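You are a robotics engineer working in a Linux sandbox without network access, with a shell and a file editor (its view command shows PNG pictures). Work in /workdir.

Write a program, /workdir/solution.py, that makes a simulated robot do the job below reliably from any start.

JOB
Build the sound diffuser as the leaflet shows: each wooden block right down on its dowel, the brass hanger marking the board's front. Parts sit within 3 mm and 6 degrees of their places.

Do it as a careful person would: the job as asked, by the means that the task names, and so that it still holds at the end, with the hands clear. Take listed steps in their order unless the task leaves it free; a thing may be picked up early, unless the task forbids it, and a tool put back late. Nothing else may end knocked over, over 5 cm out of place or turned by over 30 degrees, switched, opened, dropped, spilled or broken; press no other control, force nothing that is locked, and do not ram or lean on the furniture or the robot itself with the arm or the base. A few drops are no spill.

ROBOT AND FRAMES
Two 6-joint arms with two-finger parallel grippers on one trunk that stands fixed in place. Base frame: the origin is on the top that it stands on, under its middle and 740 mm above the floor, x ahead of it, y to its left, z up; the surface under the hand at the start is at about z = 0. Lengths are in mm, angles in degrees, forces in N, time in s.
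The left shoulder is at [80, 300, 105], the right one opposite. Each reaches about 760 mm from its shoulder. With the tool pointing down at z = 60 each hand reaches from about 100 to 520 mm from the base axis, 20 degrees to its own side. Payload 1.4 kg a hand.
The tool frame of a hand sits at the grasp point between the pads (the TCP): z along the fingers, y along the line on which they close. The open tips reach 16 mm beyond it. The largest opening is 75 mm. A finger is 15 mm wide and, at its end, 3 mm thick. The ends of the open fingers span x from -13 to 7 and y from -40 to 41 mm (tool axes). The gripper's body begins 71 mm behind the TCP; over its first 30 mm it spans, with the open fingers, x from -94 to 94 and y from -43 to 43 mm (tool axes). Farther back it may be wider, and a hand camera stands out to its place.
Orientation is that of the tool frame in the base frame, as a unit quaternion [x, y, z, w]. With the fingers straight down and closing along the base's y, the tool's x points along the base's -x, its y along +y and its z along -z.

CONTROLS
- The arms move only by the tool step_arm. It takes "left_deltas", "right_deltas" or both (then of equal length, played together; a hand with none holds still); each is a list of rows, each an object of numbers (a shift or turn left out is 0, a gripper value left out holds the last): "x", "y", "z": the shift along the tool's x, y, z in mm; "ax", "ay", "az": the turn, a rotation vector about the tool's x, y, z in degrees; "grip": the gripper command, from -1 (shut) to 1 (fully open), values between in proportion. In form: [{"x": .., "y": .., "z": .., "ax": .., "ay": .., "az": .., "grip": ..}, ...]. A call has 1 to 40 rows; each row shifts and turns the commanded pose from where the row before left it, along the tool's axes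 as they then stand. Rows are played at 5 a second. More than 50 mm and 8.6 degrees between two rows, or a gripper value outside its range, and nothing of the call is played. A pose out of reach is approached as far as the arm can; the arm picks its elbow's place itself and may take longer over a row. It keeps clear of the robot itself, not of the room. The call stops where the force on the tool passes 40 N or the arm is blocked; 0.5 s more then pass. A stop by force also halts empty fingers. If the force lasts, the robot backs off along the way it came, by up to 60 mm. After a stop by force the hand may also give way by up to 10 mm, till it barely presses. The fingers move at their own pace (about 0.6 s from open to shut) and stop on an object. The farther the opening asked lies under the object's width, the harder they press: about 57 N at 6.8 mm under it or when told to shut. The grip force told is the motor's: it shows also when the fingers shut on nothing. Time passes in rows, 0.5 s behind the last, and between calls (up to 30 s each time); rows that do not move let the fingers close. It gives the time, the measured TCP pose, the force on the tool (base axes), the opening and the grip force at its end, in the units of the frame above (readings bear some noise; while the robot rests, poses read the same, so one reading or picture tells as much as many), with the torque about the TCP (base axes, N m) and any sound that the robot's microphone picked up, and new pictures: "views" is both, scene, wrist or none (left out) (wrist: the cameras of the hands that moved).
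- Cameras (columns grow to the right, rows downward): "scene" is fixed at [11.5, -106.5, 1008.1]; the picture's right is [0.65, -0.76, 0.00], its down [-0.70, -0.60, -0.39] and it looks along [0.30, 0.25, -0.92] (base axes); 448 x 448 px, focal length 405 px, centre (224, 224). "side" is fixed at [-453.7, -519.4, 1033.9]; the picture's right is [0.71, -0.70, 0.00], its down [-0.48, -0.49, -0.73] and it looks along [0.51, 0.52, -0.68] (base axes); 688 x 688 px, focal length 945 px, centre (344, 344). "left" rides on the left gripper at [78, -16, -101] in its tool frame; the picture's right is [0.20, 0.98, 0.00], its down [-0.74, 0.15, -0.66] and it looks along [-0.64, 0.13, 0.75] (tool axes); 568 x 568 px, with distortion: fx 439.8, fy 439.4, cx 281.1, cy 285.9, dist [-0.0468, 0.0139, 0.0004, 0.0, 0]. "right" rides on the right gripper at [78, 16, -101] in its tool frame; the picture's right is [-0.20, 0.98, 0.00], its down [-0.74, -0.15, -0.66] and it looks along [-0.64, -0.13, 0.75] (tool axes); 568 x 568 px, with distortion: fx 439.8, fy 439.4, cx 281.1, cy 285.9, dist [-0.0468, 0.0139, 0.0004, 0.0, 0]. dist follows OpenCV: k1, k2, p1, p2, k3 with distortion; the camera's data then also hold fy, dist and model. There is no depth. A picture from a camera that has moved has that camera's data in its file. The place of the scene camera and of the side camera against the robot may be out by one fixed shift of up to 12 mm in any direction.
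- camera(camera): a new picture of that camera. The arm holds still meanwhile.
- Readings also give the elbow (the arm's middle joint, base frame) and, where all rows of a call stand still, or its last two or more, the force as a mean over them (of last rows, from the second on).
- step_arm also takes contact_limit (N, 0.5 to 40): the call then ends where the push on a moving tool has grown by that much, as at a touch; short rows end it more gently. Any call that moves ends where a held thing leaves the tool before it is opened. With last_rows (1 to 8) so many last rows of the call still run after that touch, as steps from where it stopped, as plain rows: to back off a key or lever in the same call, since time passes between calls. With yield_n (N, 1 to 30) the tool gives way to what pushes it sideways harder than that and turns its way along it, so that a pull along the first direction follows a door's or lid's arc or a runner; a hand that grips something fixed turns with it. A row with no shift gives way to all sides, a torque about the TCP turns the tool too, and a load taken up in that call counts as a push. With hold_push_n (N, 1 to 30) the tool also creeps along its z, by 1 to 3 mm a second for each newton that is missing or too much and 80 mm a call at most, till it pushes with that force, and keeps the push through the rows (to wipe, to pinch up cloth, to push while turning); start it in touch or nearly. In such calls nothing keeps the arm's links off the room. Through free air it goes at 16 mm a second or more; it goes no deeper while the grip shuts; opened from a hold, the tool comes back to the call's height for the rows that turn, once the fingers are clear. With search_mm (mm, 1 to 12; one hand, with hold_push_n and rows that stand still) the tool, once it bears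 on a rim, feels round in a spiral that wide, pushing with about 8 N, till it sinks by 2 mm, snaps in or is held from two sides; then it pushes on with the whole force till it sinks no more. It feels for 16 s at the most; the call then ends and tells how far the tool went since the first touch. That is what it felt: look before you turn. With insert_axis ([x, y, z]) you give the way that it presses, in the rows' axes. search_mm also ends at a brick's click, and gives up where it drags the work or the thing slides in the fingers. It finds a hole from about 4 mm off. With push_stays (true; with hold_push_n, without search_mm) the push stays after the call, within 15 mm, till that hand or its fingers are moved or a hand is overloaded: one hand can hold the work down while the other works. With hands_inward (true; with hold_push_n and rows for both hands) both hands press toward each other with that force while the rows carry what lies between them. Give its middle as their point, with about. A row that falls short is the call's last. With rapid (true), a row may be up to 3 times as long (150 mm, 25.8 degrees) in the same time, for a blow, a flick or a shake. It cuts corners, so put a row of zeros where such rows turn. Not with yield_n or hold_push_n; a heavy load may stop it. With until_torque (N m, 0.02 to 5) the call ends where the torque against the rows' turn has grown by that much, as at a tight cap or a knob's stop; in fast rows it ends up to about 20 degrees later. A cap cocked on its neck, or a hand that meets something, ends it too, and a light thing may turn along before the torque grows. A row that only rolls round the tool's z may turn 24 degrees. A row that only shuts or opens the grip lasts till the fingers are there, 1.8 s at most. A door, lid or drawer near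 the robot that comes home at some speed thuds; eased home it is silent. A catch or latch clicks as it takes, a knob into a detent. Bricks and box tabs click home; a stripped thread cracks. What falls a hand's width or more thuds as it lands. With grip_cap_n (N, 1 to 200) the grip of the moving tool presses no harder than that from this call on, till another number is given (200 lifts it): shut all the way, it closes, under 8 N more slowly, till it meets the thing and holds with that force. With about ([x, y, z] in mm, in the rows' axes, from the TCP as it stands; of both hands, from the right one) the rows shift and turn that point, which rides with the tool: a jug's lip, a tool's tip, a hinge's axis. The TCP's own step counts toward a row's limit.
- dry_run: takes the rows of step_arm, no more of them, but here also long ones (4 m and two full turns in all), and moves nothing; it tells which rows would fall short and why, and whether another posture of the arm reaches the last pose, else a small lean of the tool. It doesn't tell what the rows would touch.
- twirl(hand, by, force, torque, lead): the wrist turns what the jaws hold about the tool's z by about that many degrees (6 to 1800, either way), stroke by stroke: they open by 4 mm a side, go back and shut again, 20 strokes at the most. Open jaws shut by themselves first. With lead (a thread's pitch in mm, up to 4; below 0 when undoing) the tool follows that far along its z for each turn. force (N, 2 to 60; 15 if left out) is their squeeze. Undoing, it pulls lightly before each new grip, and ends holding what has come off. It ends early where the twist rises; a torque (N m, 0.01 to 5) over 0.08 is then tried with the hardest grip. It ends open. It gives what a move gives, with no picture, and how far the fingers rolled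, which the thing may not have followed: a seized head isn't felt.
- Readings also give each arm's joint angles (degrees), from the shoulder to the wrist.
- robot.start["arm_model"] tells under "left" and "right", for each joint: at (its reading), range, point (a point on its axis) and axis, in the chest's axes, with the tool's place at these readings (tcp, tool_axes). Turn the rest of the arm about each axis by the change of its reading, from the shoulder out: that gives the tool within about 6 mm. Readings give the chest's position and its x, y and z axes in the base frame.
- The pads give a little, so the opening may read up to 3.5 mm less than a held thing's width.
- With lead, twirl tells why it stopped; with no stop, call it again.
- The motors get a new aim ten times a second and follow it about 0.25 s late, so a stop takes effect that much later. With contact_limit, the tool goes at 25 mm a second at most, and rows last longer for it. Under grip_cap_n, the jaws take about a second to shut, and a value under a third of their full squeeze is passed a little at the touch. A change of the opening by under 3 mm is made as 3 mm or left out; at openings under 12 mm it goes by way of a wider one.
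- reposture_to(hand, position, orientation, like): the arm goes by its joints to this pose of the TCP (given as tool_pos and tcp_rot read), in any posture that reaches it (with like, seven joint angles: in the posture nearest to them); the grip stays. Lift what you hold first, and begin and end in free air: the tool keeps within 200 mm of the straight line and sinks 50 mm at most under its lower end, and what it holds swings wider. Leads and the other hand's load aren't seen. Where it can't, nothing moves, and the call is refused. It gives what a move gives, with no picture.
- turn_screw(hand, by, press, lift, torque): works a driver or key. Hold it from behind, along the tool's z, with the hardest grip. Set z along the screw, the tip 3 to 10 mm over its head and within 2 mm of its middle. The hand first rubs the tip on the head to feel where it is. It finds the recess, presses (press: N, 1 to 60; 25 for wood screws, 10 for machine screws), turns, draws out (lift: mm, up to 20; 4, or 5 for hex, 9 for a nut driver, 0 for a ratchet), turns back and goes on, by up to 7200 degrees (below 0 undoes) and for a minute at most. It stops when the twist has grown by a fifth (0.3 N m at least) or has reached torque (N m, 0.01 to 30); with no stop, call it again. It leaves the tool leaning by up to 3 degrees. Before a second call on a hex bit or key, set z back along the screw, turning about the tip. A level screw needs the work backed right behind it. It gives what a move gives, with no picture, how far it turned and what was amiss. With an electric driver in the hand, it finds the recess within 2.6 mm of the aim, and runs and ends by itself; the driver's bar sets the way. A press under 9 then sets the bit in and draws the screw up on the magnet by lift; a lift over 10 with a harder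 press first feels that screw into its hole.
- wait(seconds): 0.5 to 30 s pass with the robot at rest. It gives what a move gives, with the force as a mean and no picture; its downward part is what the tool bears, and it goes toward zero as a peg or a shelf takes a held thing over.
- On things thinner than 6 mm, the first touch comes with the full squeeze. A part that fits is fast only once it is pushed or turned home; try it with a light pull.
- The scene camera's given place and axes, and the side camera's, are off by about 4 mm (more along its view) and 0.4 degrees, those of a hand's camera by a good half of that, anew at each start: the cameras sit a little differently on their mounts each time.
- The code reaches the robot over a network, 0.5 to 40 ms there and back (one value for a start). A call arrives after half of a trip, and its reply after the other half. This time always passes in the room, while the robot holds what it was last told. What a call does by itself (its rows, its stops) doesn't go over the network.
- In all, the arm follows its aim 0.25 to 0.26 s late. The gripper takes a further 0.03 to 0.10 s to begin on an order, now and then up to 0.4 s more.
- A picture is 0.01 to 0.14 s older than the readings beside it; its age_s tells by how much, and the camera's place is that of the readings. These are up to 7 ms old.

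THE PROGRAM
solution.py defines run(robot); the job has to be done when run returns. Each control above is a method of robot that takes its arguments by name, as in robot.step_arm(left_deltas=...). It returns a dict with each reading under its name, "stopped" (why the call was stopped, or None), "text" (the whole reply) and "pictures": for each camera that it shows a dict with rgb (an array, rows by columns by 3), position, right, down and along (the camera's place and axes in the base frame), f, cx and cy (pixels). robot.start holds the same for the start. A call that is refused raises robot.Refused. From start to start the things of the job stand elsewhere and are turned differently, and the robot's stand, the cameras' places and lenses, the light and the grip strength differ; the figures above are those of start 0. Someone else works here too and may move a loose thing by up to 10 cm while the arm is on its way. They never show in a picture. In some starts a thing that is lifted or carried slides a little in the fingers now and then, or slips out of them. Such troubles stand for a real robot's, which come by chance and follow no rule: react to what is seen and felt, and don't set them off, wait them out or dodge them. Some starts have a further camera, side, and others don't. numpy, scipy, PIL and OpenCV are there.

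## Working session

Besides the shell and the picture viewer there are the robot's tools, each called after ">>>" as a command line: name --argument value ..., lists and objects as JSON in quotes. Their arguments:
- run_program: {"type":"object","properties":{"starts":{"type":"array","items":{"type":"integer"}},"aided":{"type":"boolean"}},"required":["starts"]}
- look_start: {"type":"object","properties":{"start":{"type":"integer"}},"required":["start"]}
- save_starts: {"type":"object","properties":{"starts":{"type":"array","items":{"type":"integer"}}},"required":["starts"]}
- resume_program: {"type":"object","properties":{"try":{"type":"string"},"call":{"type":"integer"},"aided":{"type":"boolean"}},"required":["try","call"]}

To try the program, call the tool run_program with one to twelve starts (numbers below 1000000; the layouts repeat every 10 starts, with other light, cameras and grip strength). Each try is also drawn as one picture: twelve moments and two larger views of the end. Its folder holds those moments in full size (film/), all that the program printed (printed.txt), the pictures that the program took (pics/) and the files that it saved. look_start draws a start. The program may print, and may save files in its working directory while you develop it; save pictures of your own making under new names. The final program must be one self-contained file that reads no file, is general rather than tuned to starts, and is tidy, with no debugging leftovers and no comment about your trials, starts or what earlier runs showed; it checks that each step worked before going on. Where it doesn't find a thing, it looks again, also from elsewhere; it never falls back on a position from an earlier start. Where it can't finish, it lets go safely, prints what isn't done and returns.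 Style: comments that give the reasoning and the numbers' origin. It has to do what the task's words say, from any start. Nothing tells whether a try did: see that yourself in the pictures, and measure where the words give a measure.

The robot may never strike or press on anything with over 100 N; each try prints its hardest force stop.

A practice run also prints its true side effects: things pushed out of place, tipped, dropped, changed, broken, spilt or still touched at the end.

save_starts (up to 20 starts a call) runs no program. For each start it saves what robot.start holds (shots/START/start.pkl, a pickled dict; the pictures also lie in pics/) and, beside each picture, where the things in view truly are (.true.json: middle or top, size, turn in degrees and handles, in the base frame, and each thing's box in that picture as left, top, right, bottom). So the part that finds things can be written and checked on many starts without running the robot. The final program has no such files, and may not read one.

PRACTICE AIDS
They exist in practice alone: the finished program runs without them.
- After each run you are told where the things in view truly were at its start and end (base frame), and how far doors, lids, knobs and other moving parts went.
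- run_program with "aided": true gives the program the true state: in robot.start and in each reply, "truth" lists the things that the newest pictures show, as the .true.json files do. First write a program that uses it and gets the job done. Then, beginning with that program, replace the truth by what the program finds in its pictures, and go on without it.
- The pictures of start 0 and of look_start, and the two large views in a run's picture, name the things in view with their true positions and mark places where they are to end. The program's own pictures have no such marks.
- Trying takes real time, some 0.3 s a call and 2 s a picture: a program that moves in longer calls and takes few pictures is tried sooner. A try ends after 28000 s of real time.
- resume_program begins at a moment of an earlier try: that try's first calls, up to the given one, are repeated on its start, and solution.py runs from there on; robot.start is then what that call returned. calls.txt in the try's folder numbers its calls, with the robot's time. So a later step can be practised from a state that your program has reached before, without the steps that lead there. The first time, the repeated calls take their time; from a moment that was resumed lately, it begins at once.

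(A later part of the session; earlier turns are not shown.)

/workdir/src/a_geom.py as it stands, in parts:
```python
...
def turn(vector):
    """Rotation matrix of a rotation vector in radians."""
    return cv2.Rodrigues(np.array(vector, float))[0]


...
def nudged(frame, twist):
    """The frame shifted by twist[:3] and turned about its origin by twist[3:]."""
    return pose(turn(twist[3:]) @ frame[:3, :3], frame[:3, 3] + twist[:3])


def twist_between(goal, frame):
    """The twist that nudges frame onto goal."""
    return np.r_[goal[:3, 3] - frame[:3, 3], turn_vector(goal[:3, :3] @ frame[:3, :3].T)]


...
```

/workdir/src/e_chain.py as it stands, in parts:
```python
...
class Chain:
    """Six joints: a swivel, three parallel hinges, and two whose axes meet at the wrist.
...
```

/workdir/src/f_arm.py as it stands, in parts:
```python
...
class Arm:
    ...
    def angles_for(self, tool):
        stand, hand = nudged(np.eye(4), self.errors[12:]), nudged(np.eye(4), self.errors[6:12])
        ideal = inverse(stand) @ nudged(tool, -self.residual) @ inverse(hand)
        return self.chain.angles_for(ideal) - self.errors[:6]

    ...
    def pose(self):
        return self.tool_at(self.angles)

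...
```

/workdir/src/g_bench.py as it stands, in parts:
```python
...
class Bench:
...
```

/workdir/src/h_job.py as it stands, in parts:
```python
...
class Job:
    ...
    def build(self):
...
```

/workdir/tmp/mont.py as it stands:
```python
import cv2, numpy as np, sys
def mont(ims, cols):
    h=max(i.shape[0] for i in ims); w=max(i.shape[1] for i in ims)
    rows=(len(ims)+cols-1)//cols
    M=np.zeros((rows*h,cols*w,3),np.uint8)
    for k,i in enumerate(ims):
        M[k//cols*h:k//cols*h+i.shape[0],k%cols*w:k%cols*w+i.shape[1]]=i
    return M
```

```bash
cd /workdir/tmp; cat > t12.py <<'E'
from lib import *
from scipy.optimize import least_squares
L=pickle.load(open(sys.argv[1]+'/log.pkl','rb'));st=L[0][2]
def reading(r,s): return pose(Rotation.from_quat(r[s+'_tcp_rot']).as_matrix(),r[s+'_tool_pos'])
side=sys.argv[2];c=Chain(st,side)
segs=[[]];prev=reading(st,side);starts=[prev]
for n,(name,kw,r) in enumerate(L):
    if name=='step_arm' and side+'_deltas' in kw:
        if r['stopped']: segs.append([]);starts.append(reading(r,side));continue
        segs[-1].append((n,kw[side+'_deltas'],r))
def chain(seg,T):
    out=[];qp=c.angles_for(T);d=np.zeros(6)
    for n,rows,r in seg:
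        q0=qp;play=np.zeros(6) if not out else out[-1][5].copy()
        for row in rows:
            T=T@pose(turn(np.radians([row.get(k,0) for k in('ax','ay','az')])),[row.get(k,0) for k in 'xyz']);q=c.angles_for(T);play=np.clip(play+np.degrees(q-qp),-1,1);qp=q
        out.append((n,np.degrees(q-c.angles_for(reading(r,side))),np.degrees(q-q0),T,r,play))
    return out
for seg,T0 in zip(segs,starts):
    if len(seg)<12: continue
    f=lambda x:(lambda o:np.r_[(o-o.mean(0)*[0,1,1,1,0,0]).ravel()*np.tile([3,3,3,1,1,1],len(o)),x[:3]*.03])(np.array([a[1] for a in chain(seg,nudged(T0,x))]))
    x=least_squares(f,np.r_[0,0,8,0,0,0.],x_scale=[1,1,1,.01,.01,.01]).x;print('segment',x*[1,1,1,57,57,57])
    for n,e,dq,T,r,play in chain(seg,nudged(T0,x)): print(n,'off',e,'play',play.round(1),'F',np.array(r[side+'_contact_force']),np.array(r[side+'_moment']))
E
python3 t12.py ../runs/006_start8 left | sed -E 's/ +/ /g' | head -90
```

```text
segment [ 0.61 1.71 -9.78 1.38 1.21 -0. ]
32 off [-0.29 2.13 -0.27 -0.04 -0. -0.29] play [0. 0. 0. 0. 0. 0.] F [-0.3 -0.2 -0.6] [0.04 0.02 0.01]
33 off [ 0.06 1.63 -0.61 0.48 -0.1 -0.07] play [-0.1 -1. -1. 1. -0. -0.1] F [ 0. -0.9 -1.7] [-0.04 -0.05 0.05]
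35 off [ 0.07 1.59 -0.16 0.23 -0.12 -0.04] play [-0.1 -1. -1. 1. -0. -0.1] F [-0.5 0.4 0.1] [-0.03 -0.02 0.01]
36 off [ 0.07 2.26 -0.55 0.19 -0.11 -0.07] play [-0.8 -0. 1. -1. -1. -0.8] F [-2.2 0.9 0.5] [ 0.12 -0.01 0.02]
38 off [ 0.09 1.52 0.18 -0.05 -0.08 0.16] play [ 0.1 1. 1. -1. -0.9 1. ] F [0. 0.3 1.1] [ 0.09 0.03 -0.01]
39 off [-0.07 1.78 -0.28 0.1 -0. 0.06] play [-0.6 0.7 1. -1. -1. 0.6] F [ 1. -1.7 0.7] [ 0.06 -0.01 0.04]
40 off [-0.08 1.85 -0.28 0.03 0.01 0.14] play [-0.6 0.7 1. -1. -1. 0.6] F [-0.7 0.2 -0.2] [0.02 0.01 0. ]
41 off [ 0.2 2.04 0.01 -0. 0.46 0.19] play [ 1. 1. 1. -1. 1. 1.] F [ 0.5 -0.7 0.7] [0.01 0.02 0. ]
43 off [ 0.06 1.55 -0.2 0.1 0.21 -0.12] play [ 1. 0.6 1. -1. 1. 1. ] F [ 1.6 -1.2 1.2] [ 0.05 0.03 -0.03]
45 off [ 0.02 1.35 -0.27 0.07 -0.03 0.05] play [ 0.8 -0. 0.9 -1. 0.6 0.6] F [-0.2 0.2 -0.7] [-0.01 -0.01 0.03]
47 off [-0.02 1.91 -0.18 0.02 -0.29 0.04] play [ 0.7 0.5 1. -1. 0.3 0.9] F [ 0.4 -0.6 -0.1] [ 0.07 -0.02 0.02]
49 off [-0.11 2.24 -0.6 0.41 -0.23 0.13] play [ 0.6 1. 1. -1. 0.1 1. ] F [-1.9 2. 0.5] [ 0.02 -0.07 0. ]
segment [ 1.76 -0.66 2.29 0.16 0.08 -0.52]
72 off [-0.12 1.17 -0.08 -0.74 -0.03 -0.71] play [ 0.1 1. 1. -1. -0. -0.1] F [0.6 0.1 7.5] [ 0.13 0.15 -0.02]
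74 off [-0.15 2.45 1.35 -3.29 -0.03 -0.84] play [ 0.1 1. 1. -1. 0.1 -0.1] F [-0.7 1. 16.7] [0.25 0.3 0. ]
76 off [ 0.01 2.52 1.69 -4.08 -0.06 -0.87] play [ 0.1 1. 1. -1. 0.1 -0.1] F [-0.3 0.2 0.2] [-0.01 0.03 0.02]
77 off [-0.05 0.18 -1.78 1.94 -0. -0.47] play [ 0. -1. -1. 1. 0.1 -0.2] F [-1.1 1.2 -1.8] [-0.04 -0.06 -0.03]
79 off [ 0.09 0.07 -1.35 1.57 0.14 -0.34] play [ 0. -1. -1. 1. 0.1 -0.2] F [-0.3 0. -0.2] [-0.01 -0.04 0.03]
80 off [-0.37 0.82 -1.16 1.25 0.2 -0.35] play [ 1. 0.8 1. -1. 1. 1. ] F [ 0.6 -0.5 0.8] [ 0.07 0.02 -0.03]
82 off [-0.17 0.48 -0.26 0.58 -0.02 -0.32] play [ 0.7 1. 1. -1. 1. 1. ] F [-0.9 3.8 0.7] [0.14 0.02 0.05]
83 off [-0.23 0.18 -0.55 0.8 -0.23 -0.48] play [ 0.6 0.8 1. -1. 0.7 0.9] F [ 0.2 -1.2 0.8] [ 0. 0.02 -0.01]
84 off [-0.23 0.2 -0.6 0.84 -0.23 -0.48] play [ 0.6 0.8 1. -1. 0.7 0.9] F [-0.4 1.7 0.2] [0.02 0.01 0.01]
85 off [-0.29 0.39 -1.38 1.06 0.25 -0.25] play [-0.9 -1. 1. -1. 1. 1. ] F [ 1.4 -2.7 0.4] [-0.03 0.06 -0.03]
87 off [-0.4 0.46 -1.45 1.08 -0.06 -0.43] play [-1. -0.9 1. -1. 0.6 1. ] F [ 0.4 -2.2 0.4] [ 0.01 0. -0.01]
89 off [-0.23 0.54 -1.81 1.6 0.25 -0.45] play [-0.5 -1. 1. -1. 1. 1. ] F [ 0.4 -1.4 0.9] [ 0.05 0.08 -0.02]
91 off [-0.14 0.78 -1.97 1.8 0.29 -0.36] play [-0. -0.7 0.3 -0.3 1. 1. ] F [-2. 3.3 -1.4] [-0.09 0.02 -0.03]
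93 off [-0.17 0.42 -0.65 0.44 0.15 -0.26] play [ 0.1 0.2 1. -1. 1. 1. ] F [-1.3 0.7 0.9] [-0.01 0.05 -0.01]
95 off [-0.16 0.55 -0.95 1.02 0.13 -0.22] play [ 0.1 0.2 1. -1. 1. 1. ] F [-0.6 -0.6 0.2] [0.02 0.04 0.01]
96 off [-0.09 -0.26 -1.41 1.68 0.03 -0.3 ] play [ 0. -0.6 -1. 1. 1. 0.9] F [ 0.4 -0.2 -1.3] [-0.04 -0.03 0.03]
98 off [ 0.07 0.36 -1.7 1.56 0.16 -0.12] play [-1. -1. 1. 1. -1. -1.] F [ 0.5 -1. -0.7] [ 0.06 -0.07 0.04]
174 off [ 0.11 0.43 -1.83 1.62 0.16 -0.19] play [-1. -1. 1. 1. -1. -1.] F [-0.5 0.2 0.3] [0. 0.02 0.01]
175 off [ 0.13 0.16 -1.03 1.13 0.06 0.1 ] play [ 1. 0.7 1. -1. 1. 1. ] F [ 3.9 -0.9 1.3] [ 0. 0.08 -0.05]
177 off [ 0.15 -0.4 -0.67 0.76 0.19 0.33] play [ 0.9 0.1 1. -1. 1. 1. ] F [ 2.7 -0.3 1.3] [ 0.01 0.05 -0.05]
179 off [ 0.14 -0.19 -0.71 0.95 0.23 0.02] play [ 0.8 -0.1 1. -1. 1. 1. ] F [ 5.4 -1.6 2.1] [0.03 0.12 0. ]
180 off [-0.02 -0.02 -0.83 1.17 0.17 -0.17] play [ 0.9 0.3 0.7 -0.8 1. 0.8] F [-4. 0.9 -1. ] [-0.09 -0.03 0.05]
181 off [ 0.11 0.11 -1.1 1.41 0.12 -0.26] play [ 0.9 0.3 0.7 -0.8 1. 0.8] F [ 3.3 -0.3 1.6] [-0.02 0.07 0.02]
182 off [ 0.19 -1.17 -0.78 1.27 -0.36 -0.39] play [ 1. -1. 1. -1. -1. -1.] F [ 1.3 -2. 2. ] [0.07 0.06 0.01]
184 off [ 0.05 -0.56 -1.31 1.61 -0.66 -0.41] play [ 1. -1. 1. -1. -1. -1.] F [ 5.2 -5. 2.9] [ 0.02 0.09 -0.07]
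186 off [ 0.16 -0.07 -1.11 1.47 -0.69 -0.01] play [ 1. -0.6 1. -1. -1. -0.7] F [-0.2 -0.2 0.7] [0.04 0.03 0.03]
188 off [ 0.26 -0.01 -0.38 0.62 -0.52 0.21] play [ 1. 0.5 1. -1. -1. -0.2] F [0.8 0.2 3.8] [0.12 0.03 0.03]
190 off [ 0.25 -0.2 -0.41 0.61 -0.46 0.29] play [ 1. 0.5 1. -1. -1. -0.2] F [-0.5 -0.5 0.8] [0.05 0. 0.01]
191 off [ 0.12 -0.9 -1.17 1.65 -0.36 0.18] play [ 0.9 -0.1 -1. 1. -1. -0.4] F [-2.2 2.8 -2.4] [-0.05 -0.05 -0.04]
193 off [ 0.13 -0.81 -1.29 1.83 -0.3 -0.15] play [ 0.9 -0.1 -1. 1. -1. -0.4] F [ 0.2 0.4 -1.1] [ 0.01 0. -0.05]
194 off [-0.2 -0.5 -0.76 1.26 0.24 0. ] play [-1. -1. 1. -1. 1. 1.] F [ 1.9 -0.4 0.7] [-0.03 0.03 -0.01]
196 off [-0.16 -0.62 -0.68 1.18 0.42 -0.06] play [-1. -1. 1. -1. 1. 1.] F [ 5.3 -2.2 1.6] [ 0.1 0.15 -0.01]
198 off [-0.24 -0.51 -0.17 0.98 0.25 -0.45] play [-1. 0.4 1. -1. 1. 1. ] F [-0.4 0.6 0.6] [-0.03 0.06 0.02]
199 off [ 0.1 -0.31 -0.51 1.31 0.2 -0.19] play [-0.7 0.9 1. -1. 0.8 1. ] F [ 0.9 -0.6 2. ] [ 0.02 0.05 -0.01]
200 off [ 0. -0.35 -0.52 1.3 0.04 -0.3 ] play [-0.7 0.9 1. -1. 0.8 1. ] F [ 1.3 -0.4 0.5] [ 0.02 0.04 -0.03]
201 off [ 0.32 -0.4 -1.01 1.1 -0.32 -0.26] play [ 1. -0.4 1. -1. -1. -1. ] F [ 6.7 -5.5 4.1] [0.09 0.11 0.08]
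203 off [ 0.14 -0.63 -1.07 1.17 -0.37 -0.52] play [ 1. -1. 1. -1. -1. -1.] F [ 2.3 -1.8 0.2] [0.04 0.03 0.04]
205 off [ 0.23 -0.75 -1.02 1.13 -0.23 -0.45] play [ 1. -1. 1. -1. -1. -1.] F [-1.2 0.4 -0.1] [0.05 0.07 0.03]
207 off [ 0.28 -0.21 -0.87 0.67 -0.27 -0.17] play [ 1. -0.6 1. -1. -0.8 -0.8] F [ 0.4 -0.7 1.8] [0.12 0.05 0.01]
209 off [ 0.15 -0.06 -1.15 1.29 -0.29 -0.27] play [ 1. -0.6 1. -1. -0.8 -0.8] F [1.5 0.3 0.6] [ 0.03 0.02 -0.01]
210 off [ 0.14 -0.29 -1.83 1.98 -0.29 -0.26] play [ 0.9 -0.7 -1. 1. -0.8 -0.8] F [-0.9 0.2 -2. ] [-0.03 -0.03 0. ]
212 off [ 0.28 -0.28 -1.87 2. -0.05 -0.31] play [ 0.9 -0.7 -1. 1. -0.8 -0.8] F [-0.2 -0.6 -0.2] [-0.01 -0.02 0.05]
213 off [-0.13 0.14 -0.76 0.94 -0.18 -0.03] play [-1. 0.8 1. -1. 1. 1. ] F [ 4.2 -2.4 3.4] [ 0.06 0.08 -0.02]
215 off [-0.05 0.08 -0.37 0.52 -0.15 -0.17] play [-1. 1. 1. -1. 1. 1.] F [ 2.3 -1.4 3.6] [ 0.08 0.09 -0.02]
217 off [-0.03 0.01 -0.25 0.64 -0.24 -0.3 ] play [-1. 1. 1. -1. 0.9 0.7] F [-1.7 0.7 1.2] [0.06 0.13 0.05]
218 off [ 0.01 0.09 -0.73 1.09 -0.27 -0.42] play [-1. 0.9 1. -1. 0.8 0.5] F [ 2. -1.1 0.7] [0. 0.04 0.01]
219 off [ 0.14 0.2 -0.98 1.37 0.05 0.01] play [-1. 0.9 1. -1. 0.8 0.5] F [-0.4 0.5 -0.2] [ 0.01 -0.02 0. ]
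220 off [ 0.1 -0.72 -0.97 0.97 0.3 -0.04] play [ 1. -1. 1. -0.1 1. 1. ] F [ 1.5 -0.9 0.3] [-0.03 0.02 -0.03]
222 off [ 0.02 -0.61 -0.85 0.74 0.11 -0.22] play [ 1. -1. 1. -1. 1. 1.] F [ 4. -3.8 3.2] [0.06 0.09 0. ]
224 off [-0.13 -0.46 -0.38 0.66 -0.16 -0.49] play [ 1. -0.8 1. -1. 0.9 1. ] F [0.6 0.1 0.9] [ 0.04 0.05 -0.01]
226 off [-0.14 -0.2 -0.82 1.22 -0.08 -0.25] play [ 0.9 -0.2 1. -0.9 0.9 0.8] F [-2. 2. -1.3] [-0.02 -0.07 0. ]
segment [ 2.4 -3.7 13.78 -0.34 -0.43 -0.1 ]
253 off [ 0.14 1.18 -3.29 2.03 0.2 0.21] play [ 0.2 -0.8 1. -1. 0. -0.1] F [ 1.8 -1.4 6.1] [0.19 0.05 0.02]
255 off [ 0.13 1.21 -3.22 1.82 0.13 0.08] play [ 0.2 -0.8 1. -1. 0. -0.1] F [ 0.2 0.7 -0.2] [-0.05 -0.02 0.01]
256 off [ 0.13 0.99 -5.47 4.13 0.16 0.07] play [ 0.2 -1. -1. 1. 0. -0.1] F [-4.4 6.2 -3.2] [-0.08 -0.05 -0.02]
258 off [ 0.26 0.72 -3.92 3. -0.52 0.32] play [-1. -1. 1. 0.8 -1. -1. ] F [1.7 0.6 1.8] [-0.02 0.01 -0.01]
285 off [ 0.24 0.79 -4.02 3.06 -0.63 0.42] play [-1. -1. 1. 0.8 -1. -1. ] F [-0.2 0. -0.4] [ 0.02 -0.01 0.03]
286 off [-0.05 0.44 -3.72 2.75 0.03 -0.1 ] play [ 1. 1. -1. -1. 1. 1.] F [-1.8 1.9 -0.8] [-0.05 -0.03 -0.06]
288 off [ 0.06 -1.43 0. 0.52 -0.01 -0.24] play [ 1. 1. -1. -1. 0.9 -0.3] F [-2. 1.5 1. ] [-0.01 0.02 0.05]
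290 off [ 0.01 -1.35 0. 0.7 0.06 -0.18] play [ 1. 1. -1. -1. 0.9 -0.6] F [ 2.2 -0.5 -1.1] [0.12 0.07 0.06]
292 off [ 0.1 -1.36 0. 0.89 -0.02 -0.26] play [ 1. 1. -1. -0.8 0.9 -0.5] F [-0.2 0.3 0.2] [0. 0.02 0. ]
293 off [-0.09 0.63 -3.45 2.36 -0.05 -0.13] play [ 1. 1. -1. -1. 0.9 -0.4] F [-0.4 0.7 1.1] [0. 0.03 0.02]
294 off [ -0.22 4.52 -14. 8.08 -0.05 -0.03] play [ 0.8 1. -1. -1. 0.8 -0.3] F [ 7.8 -6.6 0.4] [0.09 0.13 0. ]
295 off [ -0.18 3.52 -10.74 6.25 -0.04 -0.07] play [ 0.8 1. -1. -1. 0.8 -0.3] F [0.5 0. 0.1] [-0.03 0. -0.02]
296 off [-0.15 0.65 -5.81 3.8 -0.58 -0.06] play [-1. -1. 1. -1. -1. -1.] F [ 2.1 -1.4 1.3] [0.03 0.04 0.01]
298 off [-0.25 0.38 -5.08 3.3 -0.62 -0.2 ] play [-1. -1. 1. -1. -1. -1.] F [-3.1 1.4 -1.7] [0.06 0.06 0. ]
300 off [-0.18 -0.13 -4.38 2.78 -0.64 -0.35] play [-1. -1. 1. -1. -1. -1.] F [ 2. -0.9 1.7] [0.05 0.05 0.05]
302 off [ 0.05 0.08 -4.62 2.95 0. 0.11] play [-0.6 -1. 1. -1. -0.1 -0.9] F [ 4.2 -1. 2.6] [-0.03 0.04 0.04]
304 off [ 0.01 0.55 -4.97 3.26 -0.17 0.27] play [-0.1 -0.4 0.3 -0.3 1. -0.5] F [-1.9 1.5 -1.5] [-0.06 0. 0. ]
```

```bash
cd /workdir/tmp; cat > replay.py <<'E'
import pickle,json,glob,cv2,numpy as np
class Replay:
    class Refused(Exception): pass
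    class End(BaseException): pass
    def __init__(s,d,upto=10**9):
        s.d=d;s.L=pickle.load(open(d+'/log.pkl','rb'));s.n=0;s.start=s.L[0][2];s.upto=upto
    def pics(s,n):
        out={}
        for f in glob.glob('%s/pics/%03d_*.png'%(s.d,n)):
            j=json.load(open(f[:-3]+'json'));j['rgb']=cv2.imread(f)[...,::-1].copy();out[f[:-4].split('_')[-1]]=j
        return out
    def __getattr__(s,name):
        def call(**kw):
            s.n+=1
            if s.n>s.upto or s.n>=len(s.L): raise s.End()
            n,k,r=s.L[s.n]
            if n!=name: print('diverged at',s.n,name,n);raise s.End()
            return dict(r,pictures=s.pics(s.n))
        return call
E
cat ../runs/006_start8/pics/005_left.json; cat > t13.py <<'E'
from lib import *
from replay import Replay
r=Replay('/workdir/runs/006_start8',60);J=Job(r);_l=Bench.look
def look(s,arm,a):
    p=arm.pose;rd=arm.reading;b=s.board.pose;_l(s,arm,a);k=[1,1,1,57,57,57]
    print(r.n,'jump',twist_between(arm.pose,p)*k,'read',twist_between(arm.reading,rd)[:3],'board',twist_between(s.board.pose,b)*k,'res',arm.residual*k)
Bench.look=look
try: J.build()
except r.End: pass
E
python3 t13.py | sed -E 's/ +/ /g'
```

```text
white left 23.2 8 16 (2, 2)cat: ../runs/006_start8/pics/005_left.json: No such file or directory
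Traceback (most recent call last):
  File "/workdir/tmp/t13.py", line 8, in <module>
    try: J.build()
         ~~~~~~~^^
  File "src", line 1226, in build
  File "src", line 1106, in calibrate
  File "/workdir/tmp/t13.py", line 5, in look
    p=arm.pose;rd=arm.reading;b=s.board.pose;_l(s,arm,a);k=[1,1,1,57,57,57]
                                             ~~^^^^^^^^^
  File "src", line 983, in look
  File "src", line 819, in picture
KeyError: 'left'
```

```bash
cd /workdir/runs/006_start8; ls pics | head -20; ls pics | wc -l; head -8 calls.txt | cut -c1-200; du -sh .; df -h /workdir | tail -1
```

```text
000_left.json
000_left.png
000_right.json
000_right.png
000_scene.json
000_scene.png
000_side.json
000_side.png
003_scene.json
003_scene.png
006_left.json
006_left.png
008_left.json
008_left.png
011_left.json
011_left.png
013_left.json
013_left.png
017_left.json
017_left.png
284
1 2.2 s step_arm
2 4.2 s step_arm
3 4.2 s camera
4 12.1 s step_arm
5 12.1 s camera
6 15.4 s step_arm
7 15.4 s camera
8 19.5 s step_arm
86M	.
/dev/vda        252G  2.1G   80G   3% /
```

```bash
cd /workdir/tmp; python3 - <<'E'
s=open('replay.py').read()
s=s.replace("s.upto=upto","s.upto=upto;s.q=sorted(glob.glob(d+'/pics/*.png'),key=lambda f:int(f.split('/')[-1].split('_')[0]));s.q=[f for f in s.q if '/000_' not in f]")
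s=s.replace("def pics(s,n):","def pics(s,name):").replace("glob.glob('%s/pics/%03d_*.png'%(s.d,n))","[s.q.pop(0)] if name=='camera' else []").replace("s.pics(s.n)","s.pics(name)")
open('replay.py','w').write(s)
E
python3 t13.py | sed -E 's/ +/ /g'
```

```text
white left 23.2 8 16 (2, 2)
5 jump [10.96 11.71 -1.62 1.73 -0.77 -1.85] read [ 0.66 0.69 -0.07] board [ 0.05 0.07 0.01 0. -0. 0.03] res [ 0.04 0.08 -0.12 -0.01 -0.03 0. ]
7 jump [ 0.12 0.74 -1.06 0.13 0.23 -0.08] read [-0.08 -0.07 -0.4 ] board [-0.01 -0.04 0.01 0. -0. 0.04] res [ 0.01 0.08 -0.31 0.01 0.03 -0.03]
9 jump [ 0.55 -0.19 0.59 -0.06 -0.1 0.02] read [1.43 0.73 0.01] board [ 0.1 0.07 -0. -0. 0. 0.01] res [-0.15 -0.15 0.12 -0.01 -0.01 -0.02]
11 jump [ 1.44 1.13 -0.38 -0.13 -0.02 0.16] read [ 0.68 0.67 -0.12] board [-0.07 -0.07 0. 0. -0. -0.03] res [ 0.32 0.13 -0.03 -0.01 -0.01 0.04]
14 jump [ 0.78 4.29 -3.26 0.44 0.06 0.16] read [ 1.06 0.59 -0.38] board [ 0. -0.06 0. 0. 0. 0.01] res [ 0.32 1.1 -0.2 0.1 -0.03 0.1 ]
16 jump [ 0.72 0.08 -0.15 -0.04 -0.15 0.02] read [ 1.53 0.79 -0.28] board [ 0.01 -0.08 0. 0. 0. 0.01] res [-0.03 0.16 -0.03 0.02 -0.04 -0. ]
the fingers met something on the way down
white left 23.2 8 16 (2, 2)
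22 jump [ 1.01 1.02 -0.23 -0.19 0.16 -0.02] read [ 1.56 0.89 -0.32] board [ 0. 0. 0. 0. 0. -0.] res [-0.22 0.16 -0. 0.01 0.04 0.03]
27 jump [ 0.12 -1.77 0.08 0.01 0. -0.09] read [-0.45 -0.2 -0.15] board [ 0.02 0.19 0. 0. -0.01 0.05] res [-0.01 -0.43 0.14 -0.02 0.05 -0.07]
29 jump [-0.37 -0.3 0.02 0. 0.01 0.03] read [-0.14 -0.14 -0.21] board [ 0.07 0.09 -0.01 -0. -0. 0.04] res [-0.15 -0.35 0.3 -0. 0.01 -0.06]
31 jump [-0. -0.06 -0.63 0.1 -0.05 0.06] read [ 0.06 -0.16 -0.35] board [ 0.12 0.07 0.01 -0. -0. 0. ] res [-0.14 -0.14 0.02 0.04 -0.02 -0.02]
diverged at 33 camera step_arm
```

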